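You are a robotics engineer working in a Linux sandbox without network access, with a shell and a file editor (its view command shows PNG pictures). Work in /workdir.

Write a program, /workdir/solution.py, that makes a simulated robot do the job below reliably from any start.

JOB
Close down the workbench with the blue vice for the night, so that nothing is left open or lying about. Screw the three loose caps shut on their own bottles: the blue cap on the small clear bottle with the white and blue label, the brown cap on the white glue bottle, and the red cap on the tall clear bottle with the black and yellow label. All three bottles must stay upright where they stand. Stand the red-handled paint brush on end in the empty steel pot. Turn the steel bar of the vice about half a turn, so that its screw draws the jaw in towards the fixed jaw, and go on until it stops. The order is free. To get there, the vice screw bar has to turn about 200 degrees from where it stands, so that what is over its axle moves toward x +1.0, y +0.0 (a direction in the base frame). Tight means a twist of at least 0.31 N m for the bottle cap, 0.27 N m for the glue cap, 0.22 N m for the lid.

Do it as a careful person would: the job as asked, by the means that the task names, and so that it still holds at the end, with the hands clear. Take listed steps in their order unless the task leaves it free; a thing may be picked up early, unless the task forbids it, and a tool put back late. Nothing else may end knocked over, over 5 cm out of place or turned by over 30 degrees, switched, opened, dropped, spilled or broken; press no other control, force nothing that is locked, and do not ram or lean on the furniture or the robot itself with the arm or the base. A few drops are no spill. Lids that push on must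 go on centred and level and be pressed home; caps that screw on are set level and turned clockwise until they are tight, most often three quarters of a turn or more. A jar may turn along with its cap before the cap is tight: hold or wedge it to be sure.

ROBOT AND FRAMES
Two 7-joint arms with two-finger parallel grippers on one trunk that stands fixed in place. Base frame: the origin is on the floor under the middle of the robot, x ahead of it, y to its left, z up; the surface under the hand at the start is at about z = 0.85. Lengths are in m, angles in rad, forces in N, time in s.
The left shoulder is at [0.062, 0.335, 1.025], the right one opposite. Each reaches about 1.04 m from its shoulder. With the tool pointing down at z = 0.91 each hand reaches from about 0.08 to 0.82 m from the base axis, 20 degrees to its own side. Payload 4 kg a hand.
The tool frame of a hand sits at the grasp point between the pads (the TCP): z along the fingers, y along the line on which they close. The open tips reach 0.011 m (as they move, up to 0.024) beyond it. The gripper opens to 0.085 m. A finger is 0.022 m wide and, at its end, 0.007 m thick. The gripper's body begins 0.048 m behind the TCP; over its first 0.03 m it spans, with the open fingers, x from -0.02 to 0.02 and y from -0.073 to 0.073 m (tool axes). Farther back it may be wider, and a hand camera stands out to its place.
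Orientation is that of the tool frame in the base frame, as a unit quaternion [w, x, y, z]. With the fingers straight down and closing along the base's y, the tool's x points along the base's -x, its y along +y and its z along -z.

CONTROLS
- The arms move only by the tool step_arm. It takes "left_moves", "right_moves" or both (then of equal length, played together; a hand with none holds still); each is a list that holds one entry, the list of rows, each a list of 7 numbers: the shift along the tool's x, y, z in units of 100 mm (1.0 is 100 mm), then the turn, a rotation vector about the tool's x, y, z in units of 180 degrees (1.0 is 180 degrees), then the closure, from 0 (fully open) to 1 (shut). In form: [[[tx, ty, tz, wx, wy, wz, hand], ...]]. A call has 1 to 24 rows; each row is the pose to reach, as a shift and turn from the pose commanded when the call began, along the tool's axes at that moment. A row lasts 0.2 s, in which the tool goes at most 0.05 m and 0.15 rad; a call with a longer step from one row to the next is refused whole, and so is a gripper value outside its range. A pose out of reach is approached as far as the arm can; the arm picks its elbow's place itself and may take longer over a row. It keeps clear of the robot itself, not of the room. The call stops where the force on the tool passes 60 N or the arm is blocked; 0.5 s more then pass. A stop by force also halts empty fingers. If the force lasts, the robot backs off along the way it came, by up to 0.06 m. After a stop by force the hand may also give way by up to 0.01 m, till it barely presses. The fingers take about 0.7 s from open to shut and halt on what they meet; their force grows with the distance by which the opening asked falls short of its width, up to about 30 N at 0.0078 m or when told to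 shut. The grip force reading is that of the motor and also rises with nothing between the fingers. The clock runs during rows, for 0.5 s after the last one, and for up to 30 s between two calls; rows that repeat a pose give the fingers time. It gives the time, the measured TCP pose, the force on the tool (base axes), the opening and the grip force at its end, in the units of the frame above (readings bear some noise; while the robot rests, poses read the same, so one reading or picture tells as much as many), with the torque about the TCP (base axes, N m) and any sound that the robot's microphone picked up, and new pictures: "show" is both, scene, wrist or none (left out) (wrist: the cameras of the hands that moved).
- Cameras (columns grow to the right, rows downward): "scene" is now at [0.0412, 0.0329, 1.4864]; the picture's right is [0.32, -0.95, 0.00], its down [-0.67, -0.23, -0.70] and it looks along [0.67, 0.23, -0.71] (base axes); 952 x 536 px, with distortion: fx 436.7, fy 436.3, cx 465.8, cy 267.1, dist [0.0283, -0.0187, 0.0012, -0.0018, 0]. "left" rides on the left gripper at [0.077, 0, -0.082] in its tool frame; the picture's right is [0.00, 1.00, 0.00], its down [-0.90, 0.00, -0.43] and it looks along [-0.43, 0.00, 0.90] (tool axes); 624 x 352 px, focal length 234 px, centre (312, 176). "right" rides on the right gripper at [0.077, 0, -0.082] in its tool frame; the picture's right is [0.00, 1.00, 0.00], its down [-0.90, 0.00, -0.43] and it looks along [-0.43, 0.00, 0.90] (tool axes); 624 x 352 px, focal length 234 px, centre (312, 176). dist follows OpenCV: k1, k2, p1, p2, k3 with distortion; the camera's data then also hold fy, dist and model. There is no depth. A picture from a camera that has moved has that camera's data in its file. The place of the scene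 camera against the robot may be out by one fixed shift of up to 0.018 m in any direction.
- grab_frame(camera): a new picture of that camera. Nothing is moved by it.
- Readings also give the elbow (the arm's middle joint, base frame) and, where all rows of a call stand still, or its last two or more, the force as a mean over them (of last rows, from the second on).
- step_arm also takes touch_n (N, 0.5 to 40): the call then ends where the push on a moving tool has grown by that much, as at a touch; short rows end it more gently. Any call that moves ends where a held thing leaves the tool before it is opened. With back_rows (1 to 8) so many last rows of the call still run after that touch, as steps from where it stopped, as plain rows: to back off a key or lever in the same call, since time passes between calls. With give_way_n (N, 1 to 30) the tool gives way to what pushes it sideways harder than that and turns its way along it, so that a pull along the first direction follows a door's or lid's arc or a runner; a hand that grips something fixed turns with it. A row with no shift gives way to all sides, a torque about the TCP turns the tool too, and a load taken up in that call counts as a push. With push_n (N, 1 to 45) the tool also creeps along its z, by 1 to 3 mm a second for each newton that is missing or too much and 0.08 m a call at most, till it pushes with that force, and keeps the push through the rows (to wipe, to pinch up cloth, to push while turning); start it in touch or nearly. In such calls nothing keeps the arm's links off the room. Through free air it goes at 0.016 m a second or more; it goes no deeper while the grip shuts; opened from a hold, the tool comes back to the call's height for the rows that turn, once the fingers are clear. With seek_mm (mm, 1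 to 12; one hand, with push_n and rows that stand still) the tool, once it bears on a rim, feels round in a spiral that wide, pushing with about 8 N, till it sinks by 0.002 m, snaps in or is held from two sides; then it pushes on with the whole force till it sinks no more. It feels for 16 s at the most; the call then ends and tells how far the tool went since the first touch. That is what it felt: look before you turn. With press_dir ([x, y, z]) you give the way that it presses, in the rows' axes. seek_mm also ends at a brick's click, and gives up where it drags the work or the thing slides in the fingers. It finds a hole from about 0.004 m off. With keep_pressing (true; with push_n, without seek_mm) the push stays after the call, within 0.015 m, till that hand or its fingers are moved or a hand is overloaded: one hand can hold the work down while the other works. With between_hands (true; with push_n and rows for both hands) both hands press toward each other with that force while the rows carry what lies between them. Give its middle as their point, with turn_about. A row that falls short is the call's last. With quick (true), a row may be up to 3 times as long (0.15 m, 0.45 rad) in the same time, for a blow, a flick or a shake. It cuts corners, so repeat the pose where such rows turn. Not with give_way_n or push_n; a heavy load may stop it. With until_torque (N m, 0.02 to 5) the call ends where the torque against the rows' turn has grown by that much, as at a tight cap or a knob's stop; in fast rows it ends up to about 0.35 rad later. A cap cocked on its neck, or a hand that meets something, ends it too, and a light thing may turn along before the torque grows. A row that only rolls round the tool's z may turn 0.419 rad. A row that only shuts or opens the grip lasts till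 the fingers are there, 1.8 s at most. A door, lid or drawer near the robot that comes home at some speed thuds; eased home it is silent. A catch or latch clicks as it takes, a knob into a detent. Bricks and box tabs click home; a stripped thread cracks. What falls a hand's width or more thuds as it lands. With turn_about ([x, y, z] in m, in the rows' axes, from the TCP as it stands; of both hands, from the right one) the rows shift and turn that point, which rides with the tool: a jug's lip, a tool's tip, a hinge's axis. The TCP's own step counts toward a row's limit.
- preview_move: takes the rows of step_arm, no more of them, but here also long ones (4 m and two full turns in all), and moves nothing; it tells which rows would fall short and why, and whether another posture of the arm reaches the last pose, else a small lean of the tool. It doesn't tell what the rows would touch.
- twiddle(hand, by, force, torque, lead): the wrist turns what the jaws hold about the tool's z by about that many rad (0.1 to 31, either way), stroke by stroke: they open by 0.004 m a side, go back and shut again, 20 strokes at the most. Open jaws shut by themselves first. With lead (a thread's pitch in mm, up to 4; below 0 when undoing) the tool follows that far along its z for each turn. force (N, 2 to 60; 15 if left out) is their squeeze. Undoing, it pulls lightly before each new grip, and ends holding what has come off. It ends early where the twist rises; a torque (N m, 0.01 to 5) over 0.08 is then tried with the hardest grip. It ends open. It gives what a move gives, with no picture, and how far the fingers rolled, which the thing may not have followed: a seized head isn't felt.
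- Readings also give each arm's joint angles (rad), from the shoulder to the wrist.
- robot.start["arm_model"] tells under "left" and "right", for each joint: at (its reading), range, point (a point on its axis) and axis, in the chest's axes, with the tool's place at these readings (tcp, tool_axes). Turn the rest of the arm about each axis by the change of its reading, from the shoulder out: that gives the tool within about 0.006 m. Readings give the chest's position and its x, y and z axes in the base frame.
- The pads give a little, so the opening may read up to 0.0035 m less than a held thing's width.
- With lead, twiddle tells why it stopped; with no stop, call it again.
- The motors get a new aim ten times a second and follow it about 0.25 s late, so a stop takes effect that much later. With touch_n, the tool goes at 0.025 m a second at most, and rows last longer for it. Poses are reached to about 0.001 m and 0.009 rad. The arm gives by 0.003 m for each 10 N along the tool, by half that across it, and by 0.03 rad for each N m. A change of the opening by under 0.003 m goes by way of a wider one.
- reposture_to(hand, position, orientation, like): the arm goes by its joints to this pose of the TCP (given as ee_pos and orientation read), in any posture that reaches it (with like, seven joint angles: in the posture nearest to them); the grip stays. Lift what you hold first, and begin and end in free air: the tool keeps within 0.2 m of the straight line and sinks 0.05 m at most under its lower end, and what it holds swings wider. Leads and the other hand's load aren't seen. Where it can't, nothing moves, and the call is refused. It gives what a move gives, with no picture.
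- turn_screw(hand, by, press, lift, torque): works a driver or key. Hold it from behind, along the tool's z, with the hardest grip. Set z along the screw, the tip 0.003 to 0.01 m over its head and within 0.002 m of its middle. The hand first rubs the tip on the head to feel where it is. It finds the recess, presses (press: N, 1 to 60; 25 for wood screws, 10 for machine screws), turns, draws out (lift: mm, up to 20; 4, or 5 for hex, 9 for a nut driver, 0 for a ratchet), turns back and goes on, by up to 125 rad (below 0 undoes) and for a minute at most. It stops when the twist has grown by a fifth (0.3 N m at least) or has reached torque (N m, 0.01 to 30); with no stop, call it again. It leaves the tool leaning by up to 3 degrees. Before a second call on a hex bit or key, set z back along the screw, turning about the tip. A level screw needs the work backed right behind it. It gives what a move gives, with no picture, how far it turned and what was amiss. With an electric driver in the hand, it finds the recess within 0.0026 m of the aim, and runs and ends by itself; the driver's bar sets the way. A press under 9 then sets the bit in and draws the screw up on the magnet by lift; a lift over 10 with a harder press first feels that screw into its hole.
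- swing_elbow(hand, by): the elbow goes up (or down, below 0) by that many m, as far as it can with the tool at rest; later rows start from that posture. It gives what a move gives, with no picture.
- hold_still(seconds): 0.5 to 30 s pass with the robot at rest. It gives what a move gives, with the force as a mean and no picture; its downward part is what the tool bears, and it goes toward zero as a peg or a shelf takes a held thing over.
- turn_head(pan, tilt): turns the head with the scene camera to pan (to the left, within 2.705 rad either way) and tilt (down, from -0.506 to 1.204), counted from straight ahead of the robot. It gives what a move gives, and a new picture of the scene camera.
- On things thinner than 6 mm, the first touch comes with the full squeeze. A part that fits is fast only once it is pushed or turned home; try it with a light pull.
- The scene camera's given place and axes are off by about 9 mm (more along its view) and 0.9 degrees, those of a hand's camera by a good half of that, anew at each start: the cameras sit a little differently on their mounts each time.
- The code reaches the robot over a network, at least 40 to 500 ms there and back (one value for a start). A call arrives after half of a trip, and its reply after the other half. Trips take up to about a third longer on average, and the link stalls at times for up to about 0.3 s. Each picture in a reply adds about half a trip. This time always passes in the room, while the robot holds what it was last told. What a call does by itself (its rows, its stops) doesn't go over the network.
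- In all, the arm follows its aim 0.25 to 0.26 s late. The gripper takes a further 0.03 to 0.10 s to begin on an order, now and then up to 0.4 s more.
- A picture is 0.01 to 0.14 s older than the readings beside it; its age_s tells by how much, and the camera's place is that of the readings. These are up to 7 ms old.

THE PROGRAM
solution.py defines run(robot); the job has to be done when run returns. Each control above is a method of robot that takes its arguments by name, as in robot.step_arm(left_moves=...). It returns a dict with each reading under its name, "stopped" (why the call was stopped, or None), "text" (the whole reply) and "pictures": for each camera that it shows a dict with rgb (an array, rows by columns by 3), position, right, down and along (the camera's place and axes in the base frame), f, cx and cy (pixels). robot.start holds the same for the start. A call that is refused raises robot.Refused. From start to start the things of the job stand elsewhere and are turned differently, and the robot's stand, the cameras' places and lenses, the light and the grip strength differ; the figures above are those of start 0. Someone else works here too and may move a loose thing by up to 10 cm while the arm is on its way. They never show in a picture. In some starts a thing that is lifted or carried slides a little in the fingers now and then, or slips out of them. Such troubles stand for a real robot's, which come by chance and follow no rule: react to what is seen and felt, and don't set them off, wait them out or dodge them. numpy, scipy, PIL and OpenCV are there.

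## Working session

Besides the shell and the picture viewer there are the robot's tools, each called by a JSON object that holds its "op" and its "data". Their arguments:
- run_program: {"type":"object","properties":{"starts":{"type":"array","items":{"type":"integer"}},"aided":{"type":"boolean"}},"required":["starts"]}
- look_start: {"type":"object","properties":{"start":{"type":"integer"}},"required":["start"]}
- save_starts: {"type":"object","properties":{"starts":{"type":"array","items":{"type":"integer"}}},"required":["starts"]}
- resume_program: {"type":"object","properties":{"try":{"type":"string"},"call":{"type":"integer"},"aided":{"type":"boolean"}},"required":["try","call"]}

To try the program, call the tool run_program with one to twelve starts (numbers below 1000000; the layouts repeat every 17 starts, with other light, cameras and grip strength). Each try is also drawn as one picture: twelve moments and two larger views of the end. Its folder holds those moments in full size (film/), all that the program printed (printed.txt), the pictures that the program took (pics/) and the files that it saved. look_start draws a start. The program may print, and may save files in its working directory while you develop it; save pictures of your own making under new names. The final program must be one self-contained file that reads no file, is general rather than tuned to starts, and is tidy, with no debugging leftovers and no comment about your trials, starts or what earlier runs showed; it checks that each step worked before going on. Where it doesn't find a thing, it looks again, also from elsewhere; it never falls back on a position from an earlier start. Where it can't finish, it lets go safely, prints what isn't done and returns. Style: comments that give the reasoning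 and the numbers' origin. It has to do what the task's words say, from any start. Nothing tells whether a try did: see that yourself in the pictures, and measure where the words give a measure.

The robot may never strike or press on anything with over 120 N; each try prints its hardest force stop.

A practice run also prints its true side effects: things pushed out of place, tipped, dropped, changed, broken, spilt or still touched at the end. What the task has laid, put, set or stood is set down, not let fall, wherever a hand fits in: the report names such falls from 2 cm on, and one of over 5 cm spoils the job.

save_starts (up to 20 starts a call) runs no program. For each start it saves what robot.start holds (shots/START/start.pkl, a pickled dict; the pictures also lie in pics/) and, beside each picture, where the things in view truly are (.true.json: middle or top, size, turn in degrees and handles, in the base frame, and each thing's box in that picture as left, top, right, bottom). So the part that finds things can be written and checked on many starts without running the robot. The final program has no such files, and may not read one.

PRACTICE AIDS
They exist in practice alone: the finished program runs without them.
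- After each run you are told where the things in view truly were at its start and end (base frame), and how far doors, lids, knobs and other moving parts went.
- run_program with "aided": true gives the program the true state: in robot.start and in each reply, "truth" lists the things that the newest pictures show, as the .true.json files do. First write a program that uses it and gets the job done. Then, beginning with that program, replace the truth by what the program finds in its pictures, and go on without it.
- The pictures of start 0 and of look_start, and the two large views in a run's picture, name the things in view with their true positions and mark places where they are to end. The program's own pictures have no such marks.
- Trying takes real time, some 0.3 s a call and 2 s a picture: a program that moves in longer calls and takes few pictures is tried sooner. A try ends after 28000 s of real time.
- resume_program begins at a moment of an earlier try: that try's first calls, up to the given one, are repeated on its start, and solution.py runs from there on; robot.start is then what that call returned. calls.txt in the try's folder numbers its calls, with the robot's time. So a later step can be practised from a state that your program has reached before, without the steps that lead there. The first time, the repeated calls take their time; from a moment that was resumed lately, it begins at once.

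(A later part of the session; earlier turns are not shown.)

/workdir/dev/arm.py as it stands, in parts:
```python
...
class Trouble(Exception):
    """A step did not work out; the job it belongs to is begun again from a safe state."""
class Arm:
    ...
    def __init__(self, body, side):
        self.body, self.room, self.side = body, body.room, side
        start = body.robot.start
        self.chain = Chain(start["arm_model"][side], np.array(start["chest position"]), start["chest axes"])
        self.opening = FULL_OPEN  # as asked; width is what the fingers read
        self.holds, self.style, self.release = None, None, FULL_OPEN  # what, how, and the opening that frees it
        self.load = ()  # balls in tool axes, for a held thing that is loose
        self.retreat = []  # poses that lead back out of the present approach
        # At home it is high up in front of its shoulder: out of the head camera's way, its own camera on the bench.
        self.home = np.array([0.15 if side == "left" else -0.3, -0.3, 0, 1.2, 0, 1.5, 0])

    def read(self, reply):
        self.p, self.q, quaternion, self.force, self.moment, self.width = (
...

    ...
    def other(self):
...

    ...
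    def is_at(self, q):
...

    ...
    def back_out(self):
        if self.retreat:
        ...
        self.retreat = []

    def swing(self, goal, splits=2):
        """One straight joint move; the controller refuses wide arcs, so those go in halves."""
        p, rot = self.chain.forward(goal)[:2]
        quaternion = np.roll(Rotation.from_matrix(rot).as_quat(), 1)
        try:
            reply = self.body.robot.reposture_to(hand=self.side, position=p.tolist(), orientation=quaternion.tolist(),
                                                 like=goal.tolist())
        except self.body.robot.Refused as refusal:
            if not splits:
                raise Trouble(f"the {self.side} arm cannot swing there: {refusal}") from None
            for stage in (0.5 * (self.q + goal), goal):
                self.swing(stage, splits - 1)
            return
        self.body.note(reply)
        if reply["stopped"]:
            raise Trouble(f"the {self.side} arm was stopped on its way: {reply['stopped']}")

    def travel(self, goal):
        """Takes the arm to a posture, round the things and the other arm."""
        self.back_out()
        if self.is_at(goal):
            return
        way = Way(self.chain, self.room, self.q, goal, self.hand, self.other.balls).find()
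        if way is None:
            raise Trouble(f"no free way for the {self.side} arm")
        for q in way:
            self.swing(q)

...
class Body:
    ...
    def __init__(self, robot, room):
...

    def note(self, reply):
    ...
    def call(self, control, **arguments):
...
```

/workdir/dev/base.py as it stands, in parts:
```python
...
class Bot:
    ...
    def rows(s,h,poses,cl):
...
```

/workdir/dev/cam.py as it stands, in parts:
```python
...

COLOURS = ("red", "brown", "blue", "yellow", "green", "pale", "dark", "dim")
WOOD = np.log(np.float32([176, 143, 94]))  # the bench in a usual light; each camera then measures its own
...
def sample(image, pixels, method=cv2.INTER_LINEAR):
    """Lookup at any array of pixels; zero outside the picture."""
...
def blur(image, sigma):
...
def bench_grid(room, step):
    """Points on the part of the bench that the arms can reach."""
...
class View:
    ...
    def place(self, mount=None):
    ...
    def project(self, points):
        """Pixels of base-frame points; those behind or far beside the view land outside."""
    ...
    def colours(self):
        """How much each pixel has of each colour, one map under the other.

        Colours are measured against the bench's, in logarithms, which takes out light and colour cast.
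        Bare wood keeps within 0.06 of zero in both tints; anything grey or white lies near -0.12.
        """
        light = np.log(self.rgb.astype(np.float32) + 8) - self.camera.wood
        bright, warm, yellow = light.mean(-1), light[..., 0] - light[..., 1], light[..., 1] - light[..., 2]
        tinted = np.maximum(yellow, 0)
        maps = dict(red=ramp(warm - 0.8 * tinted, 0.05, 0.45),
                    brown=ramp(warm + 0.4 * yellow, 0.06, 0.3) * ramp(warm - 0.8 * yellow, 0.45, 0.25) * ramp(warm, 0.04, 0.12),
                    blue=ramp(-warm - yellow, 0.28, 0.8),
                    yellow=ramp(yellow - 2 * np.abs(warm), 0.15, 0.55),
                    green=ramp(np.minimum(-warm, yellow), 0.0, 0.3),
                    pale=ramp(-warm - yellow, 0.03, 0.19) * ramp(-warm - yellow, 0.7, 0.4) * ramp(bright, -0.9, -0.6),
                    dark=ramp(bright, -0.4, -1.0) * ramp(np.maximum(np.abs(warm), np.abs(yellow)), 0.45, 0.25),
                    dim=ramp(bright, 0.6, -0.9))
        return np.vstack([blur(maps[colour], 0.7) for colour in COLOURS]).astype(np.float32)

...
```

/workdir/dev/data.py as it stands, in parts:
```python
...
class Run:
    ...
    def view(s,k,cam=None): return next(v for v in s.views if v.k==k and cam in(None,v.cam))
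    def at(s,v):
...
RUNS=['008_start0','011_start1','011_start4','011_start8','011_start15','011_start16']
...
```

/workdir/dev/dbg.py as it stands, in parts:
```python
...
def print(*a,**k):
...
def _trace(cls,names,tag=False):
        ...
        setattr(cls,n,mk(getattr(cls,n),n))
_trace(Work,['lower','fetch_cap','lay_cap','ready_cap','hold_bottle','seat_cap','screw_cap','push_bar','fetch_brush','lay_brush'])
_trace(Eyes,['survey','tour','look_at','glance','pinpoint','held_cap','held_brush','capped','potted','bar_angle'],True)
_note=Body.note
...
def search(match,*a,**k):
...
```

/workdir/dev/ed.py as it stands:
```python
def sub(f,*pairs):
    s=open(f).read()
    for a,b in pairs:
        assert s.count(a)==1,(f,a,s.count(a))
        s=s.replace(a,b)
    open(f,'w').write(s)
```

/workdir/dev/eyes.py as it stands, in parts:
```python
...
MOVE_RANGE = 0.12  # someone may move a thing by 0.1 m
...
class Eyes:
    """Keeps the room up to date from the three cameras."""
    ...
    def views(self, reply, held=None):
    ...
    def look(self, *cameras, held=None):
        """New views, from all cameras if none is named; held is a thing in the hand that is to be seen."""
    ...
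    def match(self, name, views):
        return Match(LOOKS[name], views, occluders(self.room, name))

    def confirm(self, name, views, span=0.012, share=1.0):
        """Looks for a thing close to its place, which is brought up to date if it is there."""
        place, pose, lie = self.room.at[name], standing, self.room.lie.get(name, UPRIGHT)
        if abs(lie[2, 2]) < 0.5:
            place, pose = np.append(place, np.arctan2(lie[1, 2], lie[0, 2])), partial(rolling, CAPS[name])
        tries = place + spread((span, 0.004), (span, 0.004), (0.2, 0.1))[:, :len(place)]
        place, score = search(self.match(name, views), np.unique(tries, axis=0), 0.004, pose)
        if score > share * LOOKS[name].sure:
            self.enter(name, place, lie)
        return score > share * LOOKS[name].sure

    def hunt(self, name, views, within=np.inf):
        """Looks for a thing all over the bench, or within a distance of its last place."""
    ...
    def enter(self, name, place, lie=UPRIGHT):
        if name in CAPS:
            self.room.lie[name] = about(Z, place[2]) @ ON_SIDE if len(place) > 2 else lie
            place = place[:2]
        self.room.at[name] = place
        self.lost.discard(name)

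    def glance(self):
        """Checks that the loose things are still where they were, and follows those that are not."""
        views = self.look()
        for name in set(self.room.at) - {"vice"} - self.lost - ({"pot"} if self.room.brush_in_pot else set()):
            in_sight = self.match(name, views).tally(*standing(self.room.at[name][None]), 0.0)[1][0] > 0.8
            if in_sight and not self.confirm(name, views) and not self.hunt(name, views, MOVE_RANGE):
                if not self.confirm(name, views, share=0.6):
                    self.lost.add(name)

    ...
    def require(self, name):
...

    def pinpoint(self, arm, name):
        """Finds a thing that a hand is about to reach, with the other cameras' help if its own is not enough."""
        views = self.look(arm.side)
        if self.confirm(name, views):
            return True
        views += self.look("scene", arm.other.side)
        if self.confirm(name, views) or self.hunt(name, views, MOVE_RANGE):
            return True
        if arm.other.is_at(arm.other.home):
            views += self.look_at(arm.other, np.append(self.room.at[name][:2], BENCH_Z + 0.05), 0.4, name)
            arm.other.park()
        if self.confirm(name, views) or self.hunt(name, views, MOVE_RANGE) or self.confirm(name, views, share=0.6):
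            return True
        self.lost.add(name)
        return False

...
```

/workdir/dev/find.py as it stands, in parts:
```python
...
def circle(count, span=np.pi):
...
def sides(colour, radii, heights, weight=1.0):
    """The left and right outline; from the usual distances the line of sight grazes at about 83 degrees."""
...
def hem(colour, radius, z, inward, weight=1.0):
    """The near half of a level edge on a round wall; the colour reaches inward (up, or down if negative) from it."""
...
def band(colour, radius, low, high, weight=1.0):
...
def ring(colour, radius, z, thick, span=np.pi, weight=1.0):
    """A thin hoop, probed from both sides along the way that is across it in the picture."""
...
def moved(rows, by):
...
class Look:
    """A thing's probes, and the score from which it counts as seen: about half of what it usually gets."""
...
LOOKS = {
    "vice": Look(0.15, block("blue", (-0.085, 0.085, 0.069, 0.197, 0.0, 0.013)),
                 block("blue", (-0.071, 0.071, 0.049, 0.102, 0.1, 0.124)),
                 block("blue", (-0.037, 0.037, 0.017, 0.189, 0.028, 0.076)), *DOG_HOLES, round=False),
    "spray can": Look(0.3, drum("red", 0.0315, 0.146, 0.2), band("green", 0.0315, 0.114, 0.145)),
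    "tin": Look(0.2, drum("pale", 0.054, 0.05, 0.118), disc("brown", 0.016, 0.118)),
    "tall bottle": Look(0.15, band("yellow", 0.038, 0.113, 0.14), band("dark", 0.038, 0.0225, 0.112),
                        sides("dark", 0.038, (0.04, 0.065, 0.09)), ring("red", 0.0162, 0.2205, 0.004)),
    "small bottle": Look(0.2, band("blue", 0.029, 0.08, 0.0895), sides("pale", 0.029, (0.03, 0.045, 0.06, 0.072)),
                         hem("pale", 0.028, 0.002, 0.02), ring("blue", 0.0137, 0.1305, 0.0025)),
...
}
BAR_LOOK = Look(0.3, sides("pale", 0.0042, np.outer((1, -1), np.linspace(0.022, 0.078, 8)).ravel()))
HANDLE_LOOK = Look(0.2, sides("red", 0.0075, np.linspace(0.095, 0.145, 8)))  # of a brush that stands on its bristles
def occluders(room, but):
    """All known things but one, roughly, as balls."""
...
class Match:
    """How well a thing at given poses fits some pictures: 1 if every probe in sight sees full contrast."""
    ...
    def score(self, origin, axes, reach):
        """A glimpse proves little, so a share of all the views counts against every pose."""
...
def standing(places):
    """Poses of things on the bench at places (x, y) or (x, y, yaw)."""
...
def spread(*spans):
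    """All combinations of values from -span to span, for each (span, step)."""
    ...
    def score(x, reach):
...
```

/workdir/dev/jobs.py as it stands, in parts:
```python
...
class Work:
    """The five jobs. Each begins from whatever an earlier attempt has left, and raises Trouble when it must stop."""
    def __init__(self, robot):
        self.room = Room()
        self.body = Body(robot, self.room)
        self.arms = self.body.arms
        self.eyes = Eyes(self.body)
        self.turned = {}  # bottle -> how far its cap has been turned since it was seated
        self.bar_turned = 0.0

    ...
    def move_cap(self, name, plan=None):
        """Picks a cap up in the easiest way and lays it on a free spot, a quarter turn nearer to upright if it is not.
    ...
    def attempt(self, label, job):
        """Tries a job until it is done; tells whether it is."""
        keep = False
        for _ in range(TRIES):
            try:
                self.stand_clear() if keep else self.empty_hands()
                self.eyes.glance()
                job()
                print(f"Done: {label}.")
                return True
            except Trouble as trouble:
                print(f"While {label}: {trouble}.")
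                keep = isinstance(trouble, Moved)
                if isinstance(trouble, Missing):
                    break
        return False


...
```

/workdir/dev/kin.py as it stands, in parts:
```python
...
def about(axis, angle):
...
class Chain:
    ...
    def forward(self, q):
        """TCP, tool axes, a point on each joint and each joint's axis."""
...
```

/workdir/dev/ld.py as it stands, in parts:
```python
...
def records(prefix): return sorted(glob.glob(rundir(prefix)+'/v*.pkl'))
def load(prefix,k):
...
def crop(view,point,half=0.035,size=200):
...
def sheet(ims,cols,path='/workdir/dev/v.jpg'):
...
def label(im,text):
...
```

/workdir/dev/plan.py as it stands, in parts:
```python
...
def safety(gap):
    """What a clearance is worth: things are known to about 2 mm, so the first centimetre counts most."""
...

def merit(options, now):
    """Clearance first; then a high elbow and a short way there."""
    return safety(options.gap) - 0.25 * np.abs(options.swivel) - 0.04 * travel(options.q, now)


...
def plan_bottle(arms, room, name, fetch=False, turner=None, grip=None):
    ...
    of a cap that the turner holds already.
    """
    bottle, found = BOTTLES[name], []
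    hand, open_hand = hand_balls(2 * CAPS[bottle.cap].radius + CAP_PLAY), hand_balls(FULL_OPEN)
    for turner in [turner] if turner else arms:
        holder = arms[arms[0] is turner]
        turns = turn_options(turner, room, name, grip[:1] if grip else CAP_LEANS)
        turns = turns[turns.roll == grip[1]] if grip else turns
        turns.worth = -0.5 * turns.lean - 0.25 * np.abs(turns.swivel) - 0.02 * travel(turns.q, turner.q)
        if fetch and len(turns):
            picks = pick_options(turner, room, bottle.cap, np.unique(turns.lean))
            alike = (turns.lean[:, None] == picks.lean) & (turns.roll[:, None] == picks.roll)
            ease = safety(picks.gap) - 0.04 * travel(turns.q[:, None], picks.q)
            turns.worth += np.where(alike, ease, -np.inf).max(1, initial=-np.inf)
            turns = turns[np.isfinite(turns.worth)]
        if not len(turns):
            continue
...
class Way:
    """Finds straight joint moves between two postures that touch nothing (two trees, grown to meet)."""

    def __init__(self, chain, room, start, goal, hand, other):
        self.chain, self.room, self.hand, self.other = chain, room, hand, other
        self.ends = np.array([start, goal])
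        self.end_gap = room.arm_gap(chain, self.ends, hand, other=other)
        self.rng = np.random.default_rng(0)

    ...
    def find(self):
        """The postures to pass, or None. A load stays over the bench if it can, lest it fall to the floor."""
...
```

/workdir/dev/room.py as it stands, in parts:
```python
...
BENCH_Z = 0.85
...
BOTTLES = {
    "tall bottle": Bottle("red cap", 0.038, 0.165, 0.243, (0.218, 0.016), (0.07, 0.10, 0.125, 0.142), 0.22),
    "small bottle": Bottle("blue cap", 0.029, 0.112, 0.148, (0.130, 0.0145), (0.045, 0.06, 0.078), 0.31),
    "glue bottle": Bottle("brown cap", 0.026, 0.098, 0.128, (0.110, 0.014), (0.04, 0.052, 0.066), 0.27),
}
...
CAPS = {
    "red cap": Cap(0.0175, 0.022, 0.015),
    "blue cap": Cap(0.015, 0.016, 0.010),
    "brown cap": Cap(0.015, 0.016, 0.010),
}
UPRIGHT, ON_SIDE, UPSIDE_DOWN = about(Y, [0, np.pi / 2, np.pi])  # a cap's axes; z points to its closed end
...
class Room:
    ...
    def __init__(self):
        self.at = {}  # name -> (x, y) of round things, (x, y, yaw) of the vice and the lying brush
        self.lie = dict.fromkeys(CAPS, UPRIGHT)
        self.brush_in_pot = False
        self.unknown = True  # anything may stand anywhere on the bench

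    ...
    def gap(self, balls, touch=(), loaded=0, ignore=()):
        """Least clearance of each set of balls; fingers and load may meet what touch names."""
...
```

```bash
cd /workdir/dev
python3 - <<'E'
from ed import sub
sub('arm.py',
('''    def swing(self, goal, splits=2):
        """One straight joint move; the controller refuses wide arcs, so those go in halves."""
        p, rot = self.chain.forward(goal)[:2]
        quaternion = np.roll(Rotation.from_matrix(rot).as_quat(), 1)
        try:
            reply = self.body.robot.reposture_to(hand=self.side, position=p.tolist(), orientation=quaternion.tolist(),
                                                 like=goal.tolist())
        except self.body.robot.Refused as refusal:
            if not splits:
                raise Trouble(f"the {self.side} arm cannot swing there: {refusal}") from None
            for stage in (0.5 * (self.q + goal), goal):
                self.swing(stage, splits - 1)
            return
        self.body.note(reply)
        if reply["stopped"]:
            raise Trouble(f"the {self.side} arm was stopped on its way: {reply['stopped']}")
''','''    def swing(self, goal):
        """One straight joint move. The controller refuses wide arcs, and some long moves with a load: those go in parts."""
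        share = 1.0
        for _ in range(30):
            stage = self.q + share * (goal - self.q)
            p, rot = self.chain.forward(stage)[:2]
            quaternion = np.roll(Rotation.from_matrix(rot).as_quat(), 1)
            try:
                reply = self.body.call("reposture_to", hand=self.side, position=p.tolist(),
                                       orientation=quaternion.tolist(), like=stage.tolist())
            except Trouble:
                if np.abs(stage - self.q).max() < 0.12:
                    break
                share /= 2
                continue
            if reply["stopped"]:
                raise Trouble(f"the {self.side} arm was stopped on its way: {reply['stopped']}")
            if share == 1:
                return
            share = min(4 * share, 1)
        raise Trouble(f"the controller finds no way for the {self.side} arm")
'''),
('''        self.back_out()
        if self.is_at(goal):
            return
        way = Way(self.chain, self.room, self.q, goal, self.hand, self.other.balls).find()
''','''        self.back_out()
        self.goal = goal
        if self.is_at(goal):
            return
        way = Way(self.chain, self.room, self.q, goal, self.hand, self.other.balls, len(self.shunned)).find()
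'''),
('''        self.home = np.array([0.15 if side == "left" else -0.3, -0.3, 0, 1.2, 0, 1.5, 0])
''','''        self.home = np.array([0.15 if side == "left" else -0.3, -0.3, 0, 1.2, 0, 1.5, 0])
        self.goal, self.shunned = self.home, []  # the posture last aimed for, and those that led to trouble
'''))
sub('plan.py',
('''def merit(options, now):
    """Clearance first; then a high elbow and a short way there."""
    return safety(options.gap) - 0.25 * np.abs(options.swivel) - 0.04 * travel(options.q, now)
''','''def dislike(options, arm):
    """What speaks against postures: a low elbow, a long way there, and being like one that led to trouble."""
    q = vars(options).get("end", options.q)
    near = sum(np.exp(-np.sum((q - shunned) ** 2, -1) / 0.2) for shunned in arm.shunned)
    return 0.25 * np.abs(options.swivel) + 0.04 * travel(q, arm.q) + near


def merit(options, arm):
    return safety(options.gap) - dislike(options, arm)
'''),
('''-0.5 * turns.lean - 0.25 * np.abs(turns.swivel) - 0.02 * travel(turns.q, turner.q)''','''-0.5 * turns.lean - dislike(turns, turner)'''),
('''    def __init__(self, chain, room, start, goal, hand, other):''','''    def __init__(self, chain, room, start, goal, hand, other, seed=0):'''),
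('default_rng(0)','default_rng(seed)'))
import re
for f in ('plan.py','eyes.py','jobs.py'):
    s=open(f).read(); s=re.sub(r'merit\((\w+), ([\w.]+)\.q\)',r'merit(\1, \2)',s); open(f,'w').write(s)
sub('jobs.py',('''                keep = isinstance(trouble, Moved)
''','''                keep = isinstance(trouble, Moved)
                for arm in [] if keep else self.arms:
                    arm.shunned.append(arm.goal)
'''))
E
grep -n "merit(" plan.py eyes.py jobs.py
```

```text
plan.py:94:def merit(options, arm):
plan.py:143:    options = options[np.argsort(options.flaws - merit(options, arm))[:1500]]
plan.py:147:    options.merit = merit(options, arm) - options.flaws
plan.py:259:        worth = merit(options, arm) - np.abs(options.skew) - np.abs(options.lean - 0.38)
plan.py:308:    return options[np.argsort(-merit(options, arm))]
plan.py:335:        for k, worth in enumerate(merit(picks, arm)):
eyes.py:42:            worth = merit(options, arm) - np.abs(options.lean - np.radians(lean)) - np.abs(options.distance / distance - 1)
jobs.py:126:        lay = lays[merit(lays, arm).argmax()]
jobs.py:144:            found += [(worth, arm, picks[k]) for k, worth in enumerate(merit(picks, arm) - np.abs(picks.lean - best))]
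jobs.py:177:            worth = merit(picks, plan.turner) - 0.08 * travel(picks.end, plan.turn.end)
jobs.py:380:        lay = lays[merit(lays, arm).argmax()]
```

```bash
cd /workdir/dev; cat > t_i2.py <<'E'
from ld import *
ims=[]
for run,ks in (('013_start22',(10,8,9,35,36,37,40,41,42,76,82,83,84)),('013_start19',(8,9,10,23,24,25))):
  for k in ks:
    s=load(run,k)
    for v in s.views():
        for n in BOTTLES:
            p=np.append(s.room.at[n],BENCH_Z+BOTTLES[n].top/2)
            px=v.project(p[None])[0]
            if n=='tall bottle' and 0<px[0]<v.rgb.shape[1] and 0<px[1]<v.rgb.shape[0]:
                sc=s.eyes.match(n,[v]).score(*standing(s.room.at[n][None]),.002)[0]
                ims.append(label(crop(v,p,.16,260),f"{k} {sc:.2f}"))
sheet(ims,6)
E
OMP_NUM_THREADS=1 python3 t_i2.py
```

```text
Traceback (most recent call last):
  File "/workdir/dev/t_i2.py", line 8, in <module>
    p=np.append(s.room.at[n],BENCH_Z+BOTTLES[n].top/2)
                ~~~~~~~~~^^^
KeyError: 'tall bottle'
```

View /workdir/dev/v.jpg

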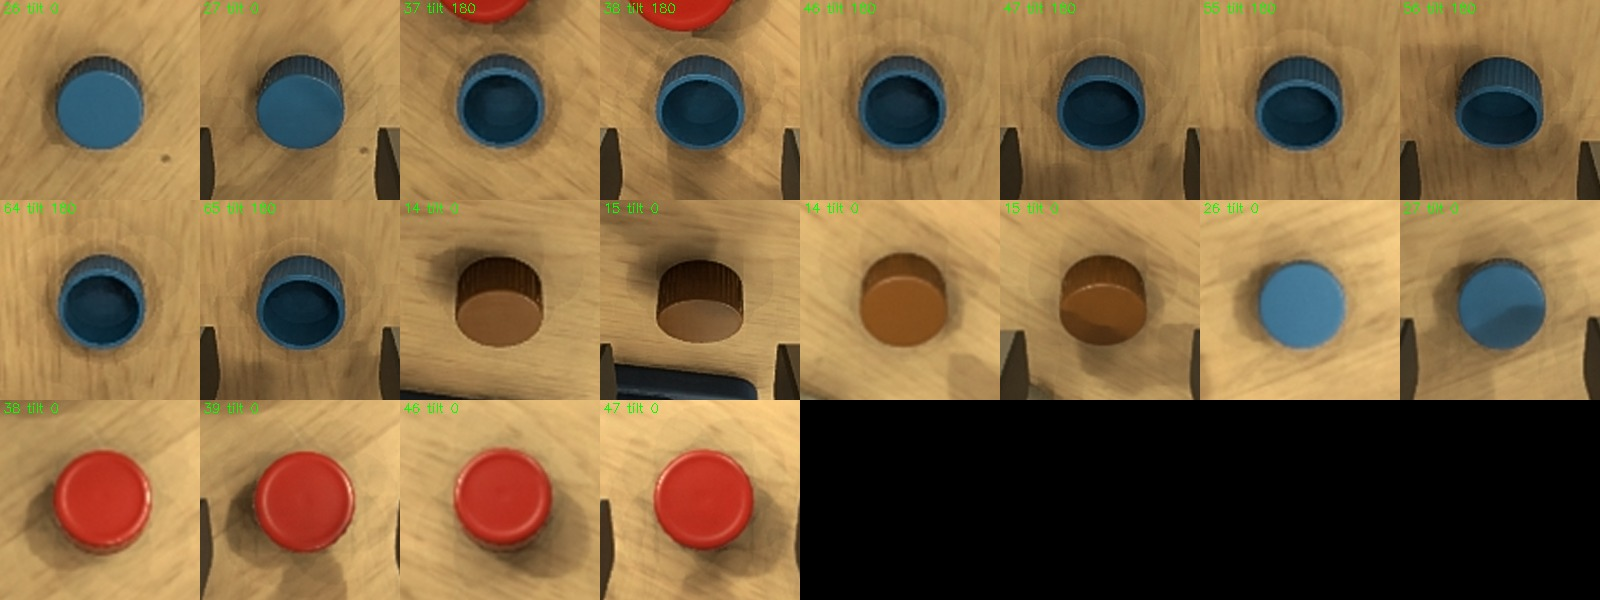

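```bash
cd /workdir/dev; sed -i "s/(10,8,9,35/(11,12,13,35/; s/(8,9,10,23/(11,12,13,23/" t_i2.py; OMP_NUM_THREADS=1 python3 t_i2.py
```

```text
(no output)
```

View /workdir/dev/v.jpg

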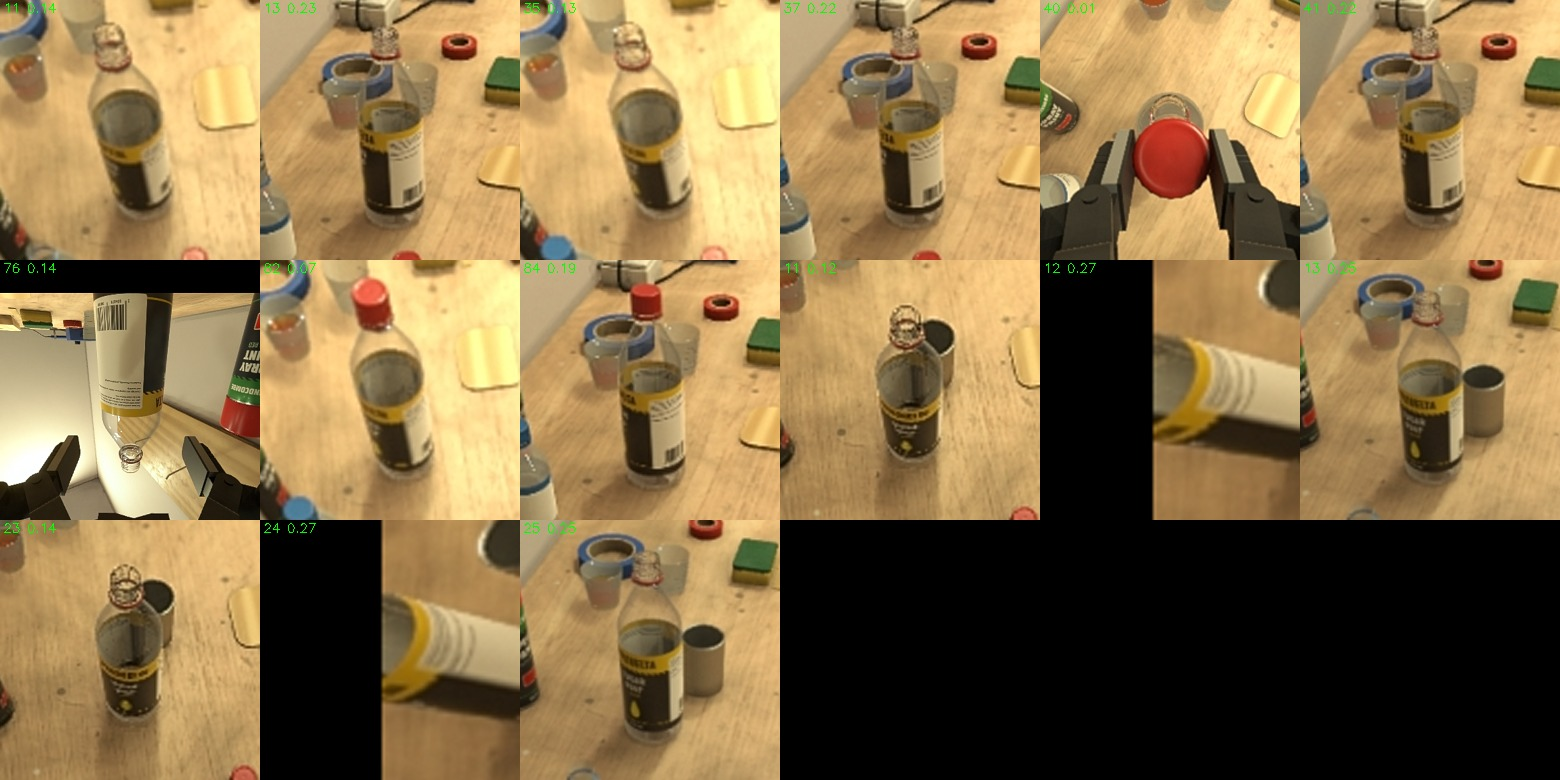

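```bash
cd /workdir/dev; cat data.py | head -60; cat t_f1.py
```

```text
import sys,pickle,glob,os,time
sys.path.insert(0,'/workdir/dev')
from find import *
np.set_printoptions(precision=4,suppress=True,linewidth=170)
TNAMES={'alcohol bottle':'small bottle','round glue bottle':'glue bottle','sugar soap bottle':'tall bottle','brush pot':'pot','glue cap':'brown cap','bottle cap':'blue cap','lid':'red cap','wood stain tin':'tin','spray can':'spray can','paint brush':'brush','vice screw bar':'vice'}
def tr(things):
    out={}
    for t in things or []:
        n=TNAMES.get(t['name'])
        if n is None or (n=='red cap' and t['size'][0]>.05): continue
        out[n]=t
    return out
def place(n,t):
    if n=='vice': return np.array([*t['centre'][:2],np.arctan2(t['axis'][0],-t['axis'][1])])
    return np.array([*t['centre'][:2],np.radians(t['yaw'])]) if n=='brush' else np.array(t['centre'][:2])
_start=pickle.load(open('/workdir/shots/0/start.pkl','rb'))
class FakeRobot:
    def __init__(s,start): s.start=start
class Run:
    def __init__(s,name,cal=True):
        s.name=name; s.dir='/workdir/runs/'+name
        s.recs=[pickle.load(open(f,'rb')) for f in sorted(glob.glob(s.dir+'/v*.pkl'))]
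        s.room=Room(); s.body=Body(FakeRobot(_start),s.room); s.body.note(s.recs[0]['reply']); s.cams={c:Camera(s.recs[0]['pictures'][c],a) for c,a in zip(('left','right','scene'),s.body.arms+[None])}
        s.views=[]; T={}
        for k,r in enumerate(s.recs):
            s.body.note(r['reply'])
            for a,h in zip(s.body.arms,r['holds']):
                a.load=()
                t=tr(r['truth']).get(h)
                if t and h in CAPS and t['foot_top_z'][0]>.86: a.load=[(*(np.array(t['centre'])-a.p)@a.rot,CAPS[h].radius+.003)]
            now=tr(r['truth']); T={**T,**now}
            for c,p in r['pictures'].items():
                v=View(s.cams[c],p,np.vstack([a.balls for a in s.body.arms])); v.k,v.tag,v.cam,v.T,v.now,v.rec=k,r['tag'],c,T,now,r
                s.views.append(v)
        s.survey=[v for v in s.views if v.tag=='survey' or (v.tag=='start' and v.cam!='scene')]
        s.T=s.survey[-1].T
        for v in s.survey: v.T=s.T
        s.truth={n:place(n,t) for n,t in s.T.items()}
        s.room.at['vice']=s.truth['vice']
        g=bench_grid(s.room,.01)
        for c,cam in s.cams.items():
            L=np.concatenate([sample(np.log(v.rgb.astype(np.float32)+8),v.project(g)).reshape(-1,3) for v in s.survey if v.cam==c]); cam.wood=np.median(L[L[:,1]>3.9],0)
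        f=s.dir+'/mounts.pkl'
        if cal and os.path.exists(f):
            for c,m in pickle.load(open(f,'rb')).items(): s.cams[c].mount=m
    def calibrate(s):
        t=time.time(); r=calibrate(s.survey,s.room); print(s.name,r,f'{time.time()-t:.0f}s')
        for c,cam in s.cams.items(): print('   ',c,cam.mount*1000)
        pickle.dump({c:cam.mount for c,cam in s.cams.items()},open(s.dir+'/mounts.pkl','wb'))
    def view(s,k,cam=None): return next(v for v in s.views if v.k==k and cam in(None,v.cam))
    def at(s,v):
        s.body.note(v.rec['reply']); return next((a for a in s.body.arms if a.side==v.cam),None)
RUNS=['008_start0','011_start1','011_start4','011_start8','011_start15','011_start16']
def show(ims,cols,name='v.jpg'):
    H=max(i.shape[0] for i in ims); W=max(i.shape[1] for i in ims)
    ims=[np.pad(i,((0,H-i.shape[0]+2),(0,W-i.shape[1]+2),(0,0))) for i in ims]; ims+=[0*ims[0]]*(-len(ims)%cols)
    cv2.imwrite('/workdir/dev/'+name,np.vstack([np.hstack(ims[i:i+cols]) for i in range(0,len(ims),cols)])[...,::-1],[1,92])
if __name__=='__main__':
    for n in sys.argv[1:] or RUNS+['007_start0']: Run(n,False).calibrate()
from data import *
for n in sys.argv[1:] or RUNS:
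    R=Run(n); o,A=R.room.frame('vice'); T=dict(R.truth); T.setdefault('tin',(o+A@[.07,.574,0])[:2]); T.setdefault('spray can',(o+A@[.37,.594,0])[:2])
    out=[]
    for name,look in LOOKS.items():
        t=time.time(); m=Match(look,R.survey,occluders(R.room,name))
        if name=='vice': P=T['vice']+np.array([[.01,-.012,.05]]); step=.012
        elif name=='brush':
            step=.008; g=bench_grid(R.room,step).reshape(-1,3); red=sum(sample(v.colours[:len(v.rgb)],v.project(g+.008*Z)) for v in R.survey); g=g[red>1.]
            P=np.array([(*p[:2],a) for p in g for a in np.arange(48)*np.pi/24])
        else: step=.006; P=bench_grid(R.room,step).reshape(-1,3)[:,:2]
        x,s=search(m,P,step); R.room.at[name]=x
        # runner-up away from the truth
        far=P[np.linalg.norm(P[:,:2]-T[name][:2],axis=1)>.03]; s2=search(m,far,step)[1] if len(far) else 0
        print(f'{n} {name:13} s {s:.2f} next {s2:.2f} err {(wrap(x-T[name])*1000).round(1)} seen {m.tally(*standing(x[None]),0)[1][0]:.1f} {time.time()-t:.1f}s',flush=True)
```

```bash
cd /workdir/dev; python3 - <<'E'
from ed import sub
sub('cam.py',('"pale", "dark", "dim")','"pale", "dark", "dim", "print")'),
('''        return np.vstack([blur(maps[colour]''','''        maps["print"] = np.minimum(maps["pale"] + maps["dark"] + maps["yellow"], 1)  # any part of the tall bottle's label
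        return np.vstack([blur(maps[colour]'''))
E
cat > t_tb.py <<'E'
from data import *
import ld
old=LOOKS['tall bottle']
hs=(0.03,0.05,0.07,0.09,0.11,0.13)
V={'old':old,
 'A':Look(.15,hem("yellow",.038,.14,-.027),hem("yellow",.038,.113,.027,.5),hem("dark",.038,.0225,.01),hem("dark",.038,.112,-.09,.5),sides("print",.038,hs),ring("red",.0162,.2205,.004)),
 'B':Look(.15,hem("yellow",.038,.14,-.006),hem("dark",.038,.0225,.01),sides("print",.038,hs),ring("red",.0162,.2205,.004)),
 'C':Look(.15,hem("yellow",.038,.14,-.006),hem("yellow",.038,.113,.027,.5),hem("dark",.038,.0225,.01),sides("print",.038,hs),ring("red",.0162,.2205,.004,weight=.5))}
def sets():
    for n in RUNS:
        R=Run(n); R.room.at.update({k:v for k,v in R.truth.items()})
        yield n,R.room,R.survey,[v for v in R.views if v.cam!='scene' and 'tall bottle' in v.now and np.linalg.norm(v.place()[0][:2]-R.truth['tall bottle'])<.25 and v.place()[0][2]<1.15],R.truth['tall bottle']
    for n in ('013_start19','013_start22'):
        last=ld.load(n,12); vs=[]; close=[]
        for k in range(len(ld.records(n))):
            if k>10 and 'tall' not in pickle.load(open(ld.records(n)[k],'rb'))['tag']: continue
            s=ld.load(n,k)
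            for c in s.eyes.cameras: s.eyes.cameras[c].mount,s.eyes.cameras[c].wood=last.eyes.cameras[c].mount,last.eyes.cameras[c].wood
            if 'tall bottle' in s.truth: T=np.array(s.truth['tall bottle']['centre'][:2])
            if k<=10: vs+=[v for v in s.views() if k>1 or v.camera.arm]
            else: close+=[v for v in s.views() if v.camera.arm and v.place()[0][2]<1.15]
        yield n,last.room,vs,close,T
for n,room,vs,close,T in sets():
    occ=occluders(room,'tall bottle'); g=bench_grid(room,.008).reshape(-1,3)
    g=g[room.gap(np.column_stack([g+.008*Z,np.full(len(g),.004)])[:,None],ignore=('tall bottle','bench','clutter'))>0][:,:2]
    for key,L in V.items():
        m=Match(L,vs,occ); x,s=search(m,T+spread((.012,.004),(.012,.004)),.004); s2=search(m,g[np.linalg.norm(g-T,axis=1)>.03],.008)[1]
        m=Match(L,vs[-3:],occ); x3,s3=search(m,T+spread((.012,.004),(.012,.004)),.004); s32=search(m,g[np.linalg.norm(g-T,axis=1)>.03],.008)[1]
        o=[]
        for v in close[:3]:
            xc,sc=search(Match(L,[v],occ),T+spread((.012,.004),(.012,.004)),.004); o.append(f'{sc:.2f} {((xc-T)*1000).round(1)}')
        print(n[-8:],key,f'{s:.2f}/{s2:.2f}',((x-T)*1000).round(1),f'| {s3:.2f}/{s32:.2f}',((x3-T)*1000).round(1),'|',*o,flush=True)
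E
OMP_NUM_THREADS=1 python3 t_tb.py
```

```text
8_start0 old 0.23/0.07 [-0.2  0. ] | 0.23/0.13 [-0.2  0.5] | 0.00 [-12. -12.] 0.00 [-12. -12.] 0.00 [-12. -12.]
8_start0 A 0.30/0.07 [ 0.  -0.3] | 0.30/0.14 [0. 0.] | 0.00 [-12. -12.] 0.00 [-12. -12.] 0.00 [-12. -12.]
8_start0 B 0.31/0.08 [ 0.  -0.5] | 0.30/0.15 [ 0.  -0.2] | 0.00 [-12. -12.] 0.00 [-12. -12.] 0.00 [-12. -12.]
8_start0 C 0.34/0.09 [ 0.  -0.5] | 0.34/0.11 [-0.2 -0.3] | 0.00 [-12. -12.] 0.00 [-12. -12.] 0.00 [-12. -12.]
1_start1 old 0.20/0.06 [ 0. -1.] | 0.19/0.15 [-0.2 -0.7] | 0.00 [-12. -12.] 0.00 [-12. -12.] 0.19 [1. 0.]
1_start1 A 0.26/0.07 [ 0.  -0.7] | 0.25/0.25 [ 0.2 -0.5] | 0.00 [-12. -12.] 0.00 [-12. -12.] 0.21 [1. 0.]
1_start1 B 0.26/0.26 [-0.2 -0.7] | 0.25/0.25 [ 0.  -0.5] | 0.00 [-12. -12.] 0.00 [-12. -12.] 0.22 [1. 0.]
1_start1 C 0.29/0.29 [-0.5 -0.5] | 0.27/0.14 [ 0.  -0.3] | 0.00 [-12. -12.] 0.00 [-12. -12.] 0.26 [1. 0.]
1_start4 old 0.27/0.06 [ 0.  -1.5] | 0.22/0.14 [ 0.2 -1. ] | 0.31 [ 2.2 -4.5] 0.38 [ 0.  -0.5] 0.21 [1.5 0.3]
1_start4 A 0.32/0.08 [ 0.2 -1. ] | 0.30/0.14 [ 1.  -0.8] | 0.26 [ 1.2 -1. ] 0.36 [-0.2 -1. ] 0.34 [2.  0.2]
1_start4 B 0.32/0.32 [ 0.2 -1. ] | 0.30/0.15 [ 1.  -0.8] | 0.25 [ 1.2 -1. ] 0.34 [-0.7 -1.2] 0.35 [2.  0.2]
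1_start4 C 0.35/0.35 [ 0.2 -1. ] | 0.33/0.33 [ 1.  -0.8] | 0.29 [ 1.2 -1. ] 0.39 [ 0. -1.] 0.41 [2.  0.2]
1_start8 old 0.22/0.08 [-0.5  0.3] | 0.24/0.11 [0.  0.3] | 0.33 [0.5 0. ]
1_start8 A 0.26/0.07 [0. 0.] | 0.28/0.12 [0.2 0. ] | 0.27 [1.2 0.3]
1_start8 B 0.28/0.08 [-0.2 -0.3] | 0.29/0.13 [0. 0.] | 0.29 [1.2 0.3]
1_start8 C 0.28/0.08 [-0.2 -0.3] | 0.30/0.10 [-0.2  0. ] | 0.31 [1.2 0.3]
_start15 old 0.28/0.08 [-1.2  0. ] | 0.20/0.14 [-0.5  0.5] | 0.23 [0.2 1.3]
_start15 A 0.27/0.07 [-1.2  0.3] | 0.21/0.14 [-0.5  0.5] | 0.18 [0.  1.8]
_start15 B 0.26/0.07 [-1.2  0.3] | 0.20/0.15 [-0.5  0.5] | 0.16 [17.8 13. ]
_start15 C 0.26/0.07 [-1.8  0.5] | 0.21/0.10 [-0.5  0.5] | 0.20 [0.  1.8]
_start16 old 0.27/0.07 [-0.8  0.3] | 0.24/0.14 [-0.8  0.5] | 0.00 [-12. -12.] 0.00 [-12. -12.] 0.00 [-12. -12.]
_start16 A 0.27/0.08 [-0.5  0. ] | 0.22/0.15 [-0.5  0.8] | 0.00 [-12. -12.] 0.00 [-12. -12.] 0.00 [-12. -12.]
_start16 B 0.25/0.09 [-0.5  0. ] | 0.20/0.16 [-0.5  0.8] | 0.00 [-12. -12.] 0.00 [-12. -12.] 0.00 [-12. -12.]
_start16 C 0.27/0.09 [-0.5  0. ] | 0.21/0.11 [-0.2  1.3] | 0.00 [-12. -12.] 0.00 [-12. -12.] 0.00 [-12. -12.]
_start19 old 0.29/0.29 [-0.8 -0.8] | 0.23/0.08 [-1.8 -1. ] | 0.33 [-0.2 -1. ] 0.32 [0.  0.5]
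_start19 A 0.34/0.07 [-0.8 -1. ] | 0.29/0.09 [-1.2 -1.5] | 0.46 [ 0.2 -1.3] 0.45 [0.5 0.3]
_start19 B 0.34/0.07 [-0.8 -1. ] | 0.29/0.10 [-1.  -1.8] | 0.49 [ 0.2 -1.3] 0.48 [0.8 0.3]
_start19 C 0.35/0.07 [-0.5 -1.5] | 0.34/0.10 [-1.2 -2. ] | 0.52 [ 0.2 -1.3] 0.51 [0.8 0.3]
_start22 old 0.25/0.06 [-1.8 -2.5] | 0.18/0.09 [-2. -3.] | 0.16 [-0.7 -0.3] 0.14 [-1.  0.]
_start22 A 0.32/0.07 [-1.5 -2.7] | 0.25/0.09 [-2. -3.] | 0.12 [ 0.  -0.3] 0.10 [-0.5  0. ]
_start22 B 0.33/0.08 [-1.5 -2.8] | 0.25/0.10 [-1.8 -3. ] | 0.11 [ 0.  -0.2] 0.09 [-0.5  0. ]
_start22 C 0.35/0.09 [-1.5 -3. ] | 0.29/0.29 [-2.5 -3. ] | 0.14 [ 0.  -0.2] 0.13 [-0.5  0. ]
```

```bash
cd /workdir/dev; python3 - <<'E'
from ed import sub
sub('find.py',
('''    "tall bottle": Look(0.15, band("yellow", 0.038, 0.113, 0.14), band("dark", 0.038, 0.0225, 0.112),
                        sides("dark", 0.038, (0.04, 0.065, 0.09)), ring("red", 0.0162, 0.2205, 0.004)),
''','''    # The back of this label is white but for a yellow strip at the top and a black one at the bottom.
    "tall bottle": Look(0.16, hem("yellow", 0.038, 0.14, -0.006), hem("yellow", 0.038, 0.113, 0.027, 0.5),
                        hem("dark", 0.038, 0.0225, 0.01), sides("print", 0.038, np.linspace(0.03, 0.13, 6)),
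                        sides("dark", 0.038, (0.04, 0.065, 0.09), 0.5), ring("red", 0.0162, 0.2205, 0.004, weight=0.7)),
'''),
('''BAR_LOOK =''','''# A cap that is on hides the neck and its ring, and is itself the plainest part of the bottle.
SHUT_LOOKS = {name: Look(LOOKS[name].sure, LOOKS[name].rows[LOOKS[name].rows[:, 2] < bottle.ring[0] - 0.005],
                         moved(LOOKS[bottle.cap].rows, (bottle.top - CAPS[bottle.cap].sink - 0.002) * Z))
              for name, bottle in BOTTLES.items()}
BAR_LOOK ='''))
sub('room.py',('''        self.brush_in_pot = False
''','''        self.turned = {}  # bottle with its cap on -> how far that has been turned since it was seated
        self.brush_in_pot = False
'''))
s=open('jobs.py').read()
s=s.replace("        self.turned = {}  # bottle -> how far its cap has been turned since it was seated\n","        self.turned = self.room.turned\n")
open('jobs.py','w').write(s)
sub('eyes.py',
('''        return Match(LOOKS[name], views, occluders(self.room, name))
''','''        return Match((SHUT_LOOKS if name in self.room.turned else LOOKS)[name], views, occluders(self.room, name))
'''),
('''    def confirm(self, name, views, span=0.012, share=1.0):
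        """Looks for a thing close to its place, which is brought up to date if it is there."""
''','''    def confirm(self, name, views, span=0.012, share=1.0, slack=0.0):
        """Looks for a thing close to its place, which is brought up to date if it is off by more than slack."""
'''),
('''        if score > share * LOOKS[name].sure:
            self.enter(name, place, lie)
''','''        if score > share * LOOKS[name].sure and np.linalg.norm(place[:2] - self.room.at[name][:2]) >= slack:
            self.enter(name, place, lie)
'''),
('''        if name in CAPS:
            self.room.lie[name] = about(Z, place[2]) @ ON_SIDE if len(place) > 2 else lie
            place = place[:2]
''','''        if name in CAPS and len(place) > 2:
            # From the side both ends of a cap look alike: what was believed of them stands.
            reverse = about(Z, place[2])[:, 0] @ self.room.lie[name][:, 2] < 0
            place, lie = place[:2], about(Z, place[2] + np.pi * reverse) @ ON_SIDE
        if name in CAPS:
            self.room.lie[name] = lie
'''),
('''        """Checks that the loose things are still where they were, and follows those that are not."""
''','''        """Checks that the loose things are still where they were, and follows those that are not.

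        From this far a fit is good to about 5 mm, so smaller changes are not taken over.
        """
'''),
('''            if in_sight and not self.confirm(name, views) and not self.hunt(name, views, MOVE_RANGE):
                if not self.confirm(name, views, share=0.6):
''','''            if in_sight and not self.confirm(name, views, slack=0.005) and not self.hunt(name, views, MOVE_RANGE):
                if not self.confirm(name, views, share=0.6, slack=np.inf):
'''),
('''        if self.confirm(name, views):
            return True
        views += self.look("scene", arm.other.side)
''','''        if self.confirm(name, views):
            if name in CAPS and abs(self.room.lie[name][2, 2]) > 0.5:
                self.room.lie[name] = UPSIDE_DOWN if self.hollow(name, views[0]) > 0.35 else UPRIGHT
            return True
        views += self.look("scene", arm.other.side)
'''),
('''    def pinpoint(self, arm, name):''','''    def hollow(self, name, view):
        """How much darker a standing cap's top is within than at its edge, as a logarithm.

        A closed end is evenly lit. An open one is a rim, 2 mm wide, round a shade half as bright.
        """
        cap = CAPS[name]
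        rings = (cap.radius - np.arange(0.0005, 0.008, 0.0005))[:, None, None] * circle(24)
        points = np.append(self.room.at[name], BENCH_Z + cap.height) + rings
        light = sample(np.log(view.rgb.max(-1) + np.float32(8)), view.project(points))
        return np.median(light[1:5].max(0) - np.median(light[8:], 0))

    def pinpoint(self, arm, name):'''))
sub('dbg.py',("'potted','bar_angle'],True)","'potted','bar_angle','hollow'],True)"),
("_trace(Work,['lower',","_trace(Work,['move_cap','lower',"))
E
cat > t_i3.py <<'E'
from ld import *
import sys
for run in sys.argv[1:]:
  for k,f in enumerate(records(run)):
    r=pickle.load(open(f,'rb'))
    if not r['tag'].startswith('pinpoint') or 'cap' not in r['tag']: continue
    s=load(run,k); n=s.tag.split(' ',1)[1]; v=s.views()[0]
    if n not in s.truth or not v.camera.arm or abs(s.room.lie[n][2,2])<.5: continue
    if s.eyes.confirm(n,[v]): print(n[:3],s.truth[n]['tilt'],f'{s.eyes.hollow(n,v):.2f}',end='; ')
  print()
E
OMP_NUM_THREADS=1 python3 t_i3.py 013_start19 013_start22
```

```text
bro 0 0.07; bro 0 0.03; blu 0 0.00; blu 0 -0.00; blu 180 0.63; blu 180 0.61; blu 180 0.69; blu 180 0.69; blu 180 0.70; blu 180 0.54; blu 180 0.69; blu 180 0.69; blu 180 0.72; blu 180 0.69; blu 180 0.71; blu 180 0.57; blu 180 0.86; blu 180 0.83; blu 180 0.67; blu 180 0.72; blu 180 0.63; blu 180 0.74; blu 180 0.76; blu 180 0.65; blu 180 0.66; blu 180 0.67; 
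bro 0 0.03; bro 0 0.06; blu 0 -0.01; blu 0 0.03; red 0 -0.03; red 0 -0.04; red 0 -0.02; red 0 -0.04; red 0 -0.04; red 0 -0.02; red 0 -0.04; red 0 -0.06; red 0 -0.04; red 0 -0.02; red 0 -0.07; red 0 -0.05; red 0 -0.05; red 0 -0.03; 
```

```bash
cd /workdir/dev; cat > e8.py <<'E'
_survey=Eyes.survey; _W=[]
_init=Work.__init__
def _wi(self,robot): _init(self,robot); _W.append(self)
Work.__init__=_wi
def _s(self):
    _survey(self); w=_W[0]; real=Eyes.hollow
    Eyes.hollow=lambda s,n,v: 1.0*(real(s,n,v)<0.35)
    for cap in CAPS:
        w.room.lie[cap]=UPSIDE_DOWN
        def job():
            w.eyes.require(cap)
            while w.room.lie[cap][2,2]<.5: w.move_cap(cap)
        w.attempt('inverting '+cap,job)
    Eyes.hollow=real
    for cap in CAPS: w.room.lie[cap]=UPRIGHT
Eyes.survey=_s
E
python3 build.py kin room plan arm cam find eyes jobs dbg e8; cp ../solution.py /tmp/s.py; cd /tmp && python3 -c "import s" && python3 -m pyflakes s.py 2>/dev/null | head
```

```text
(no output)
```

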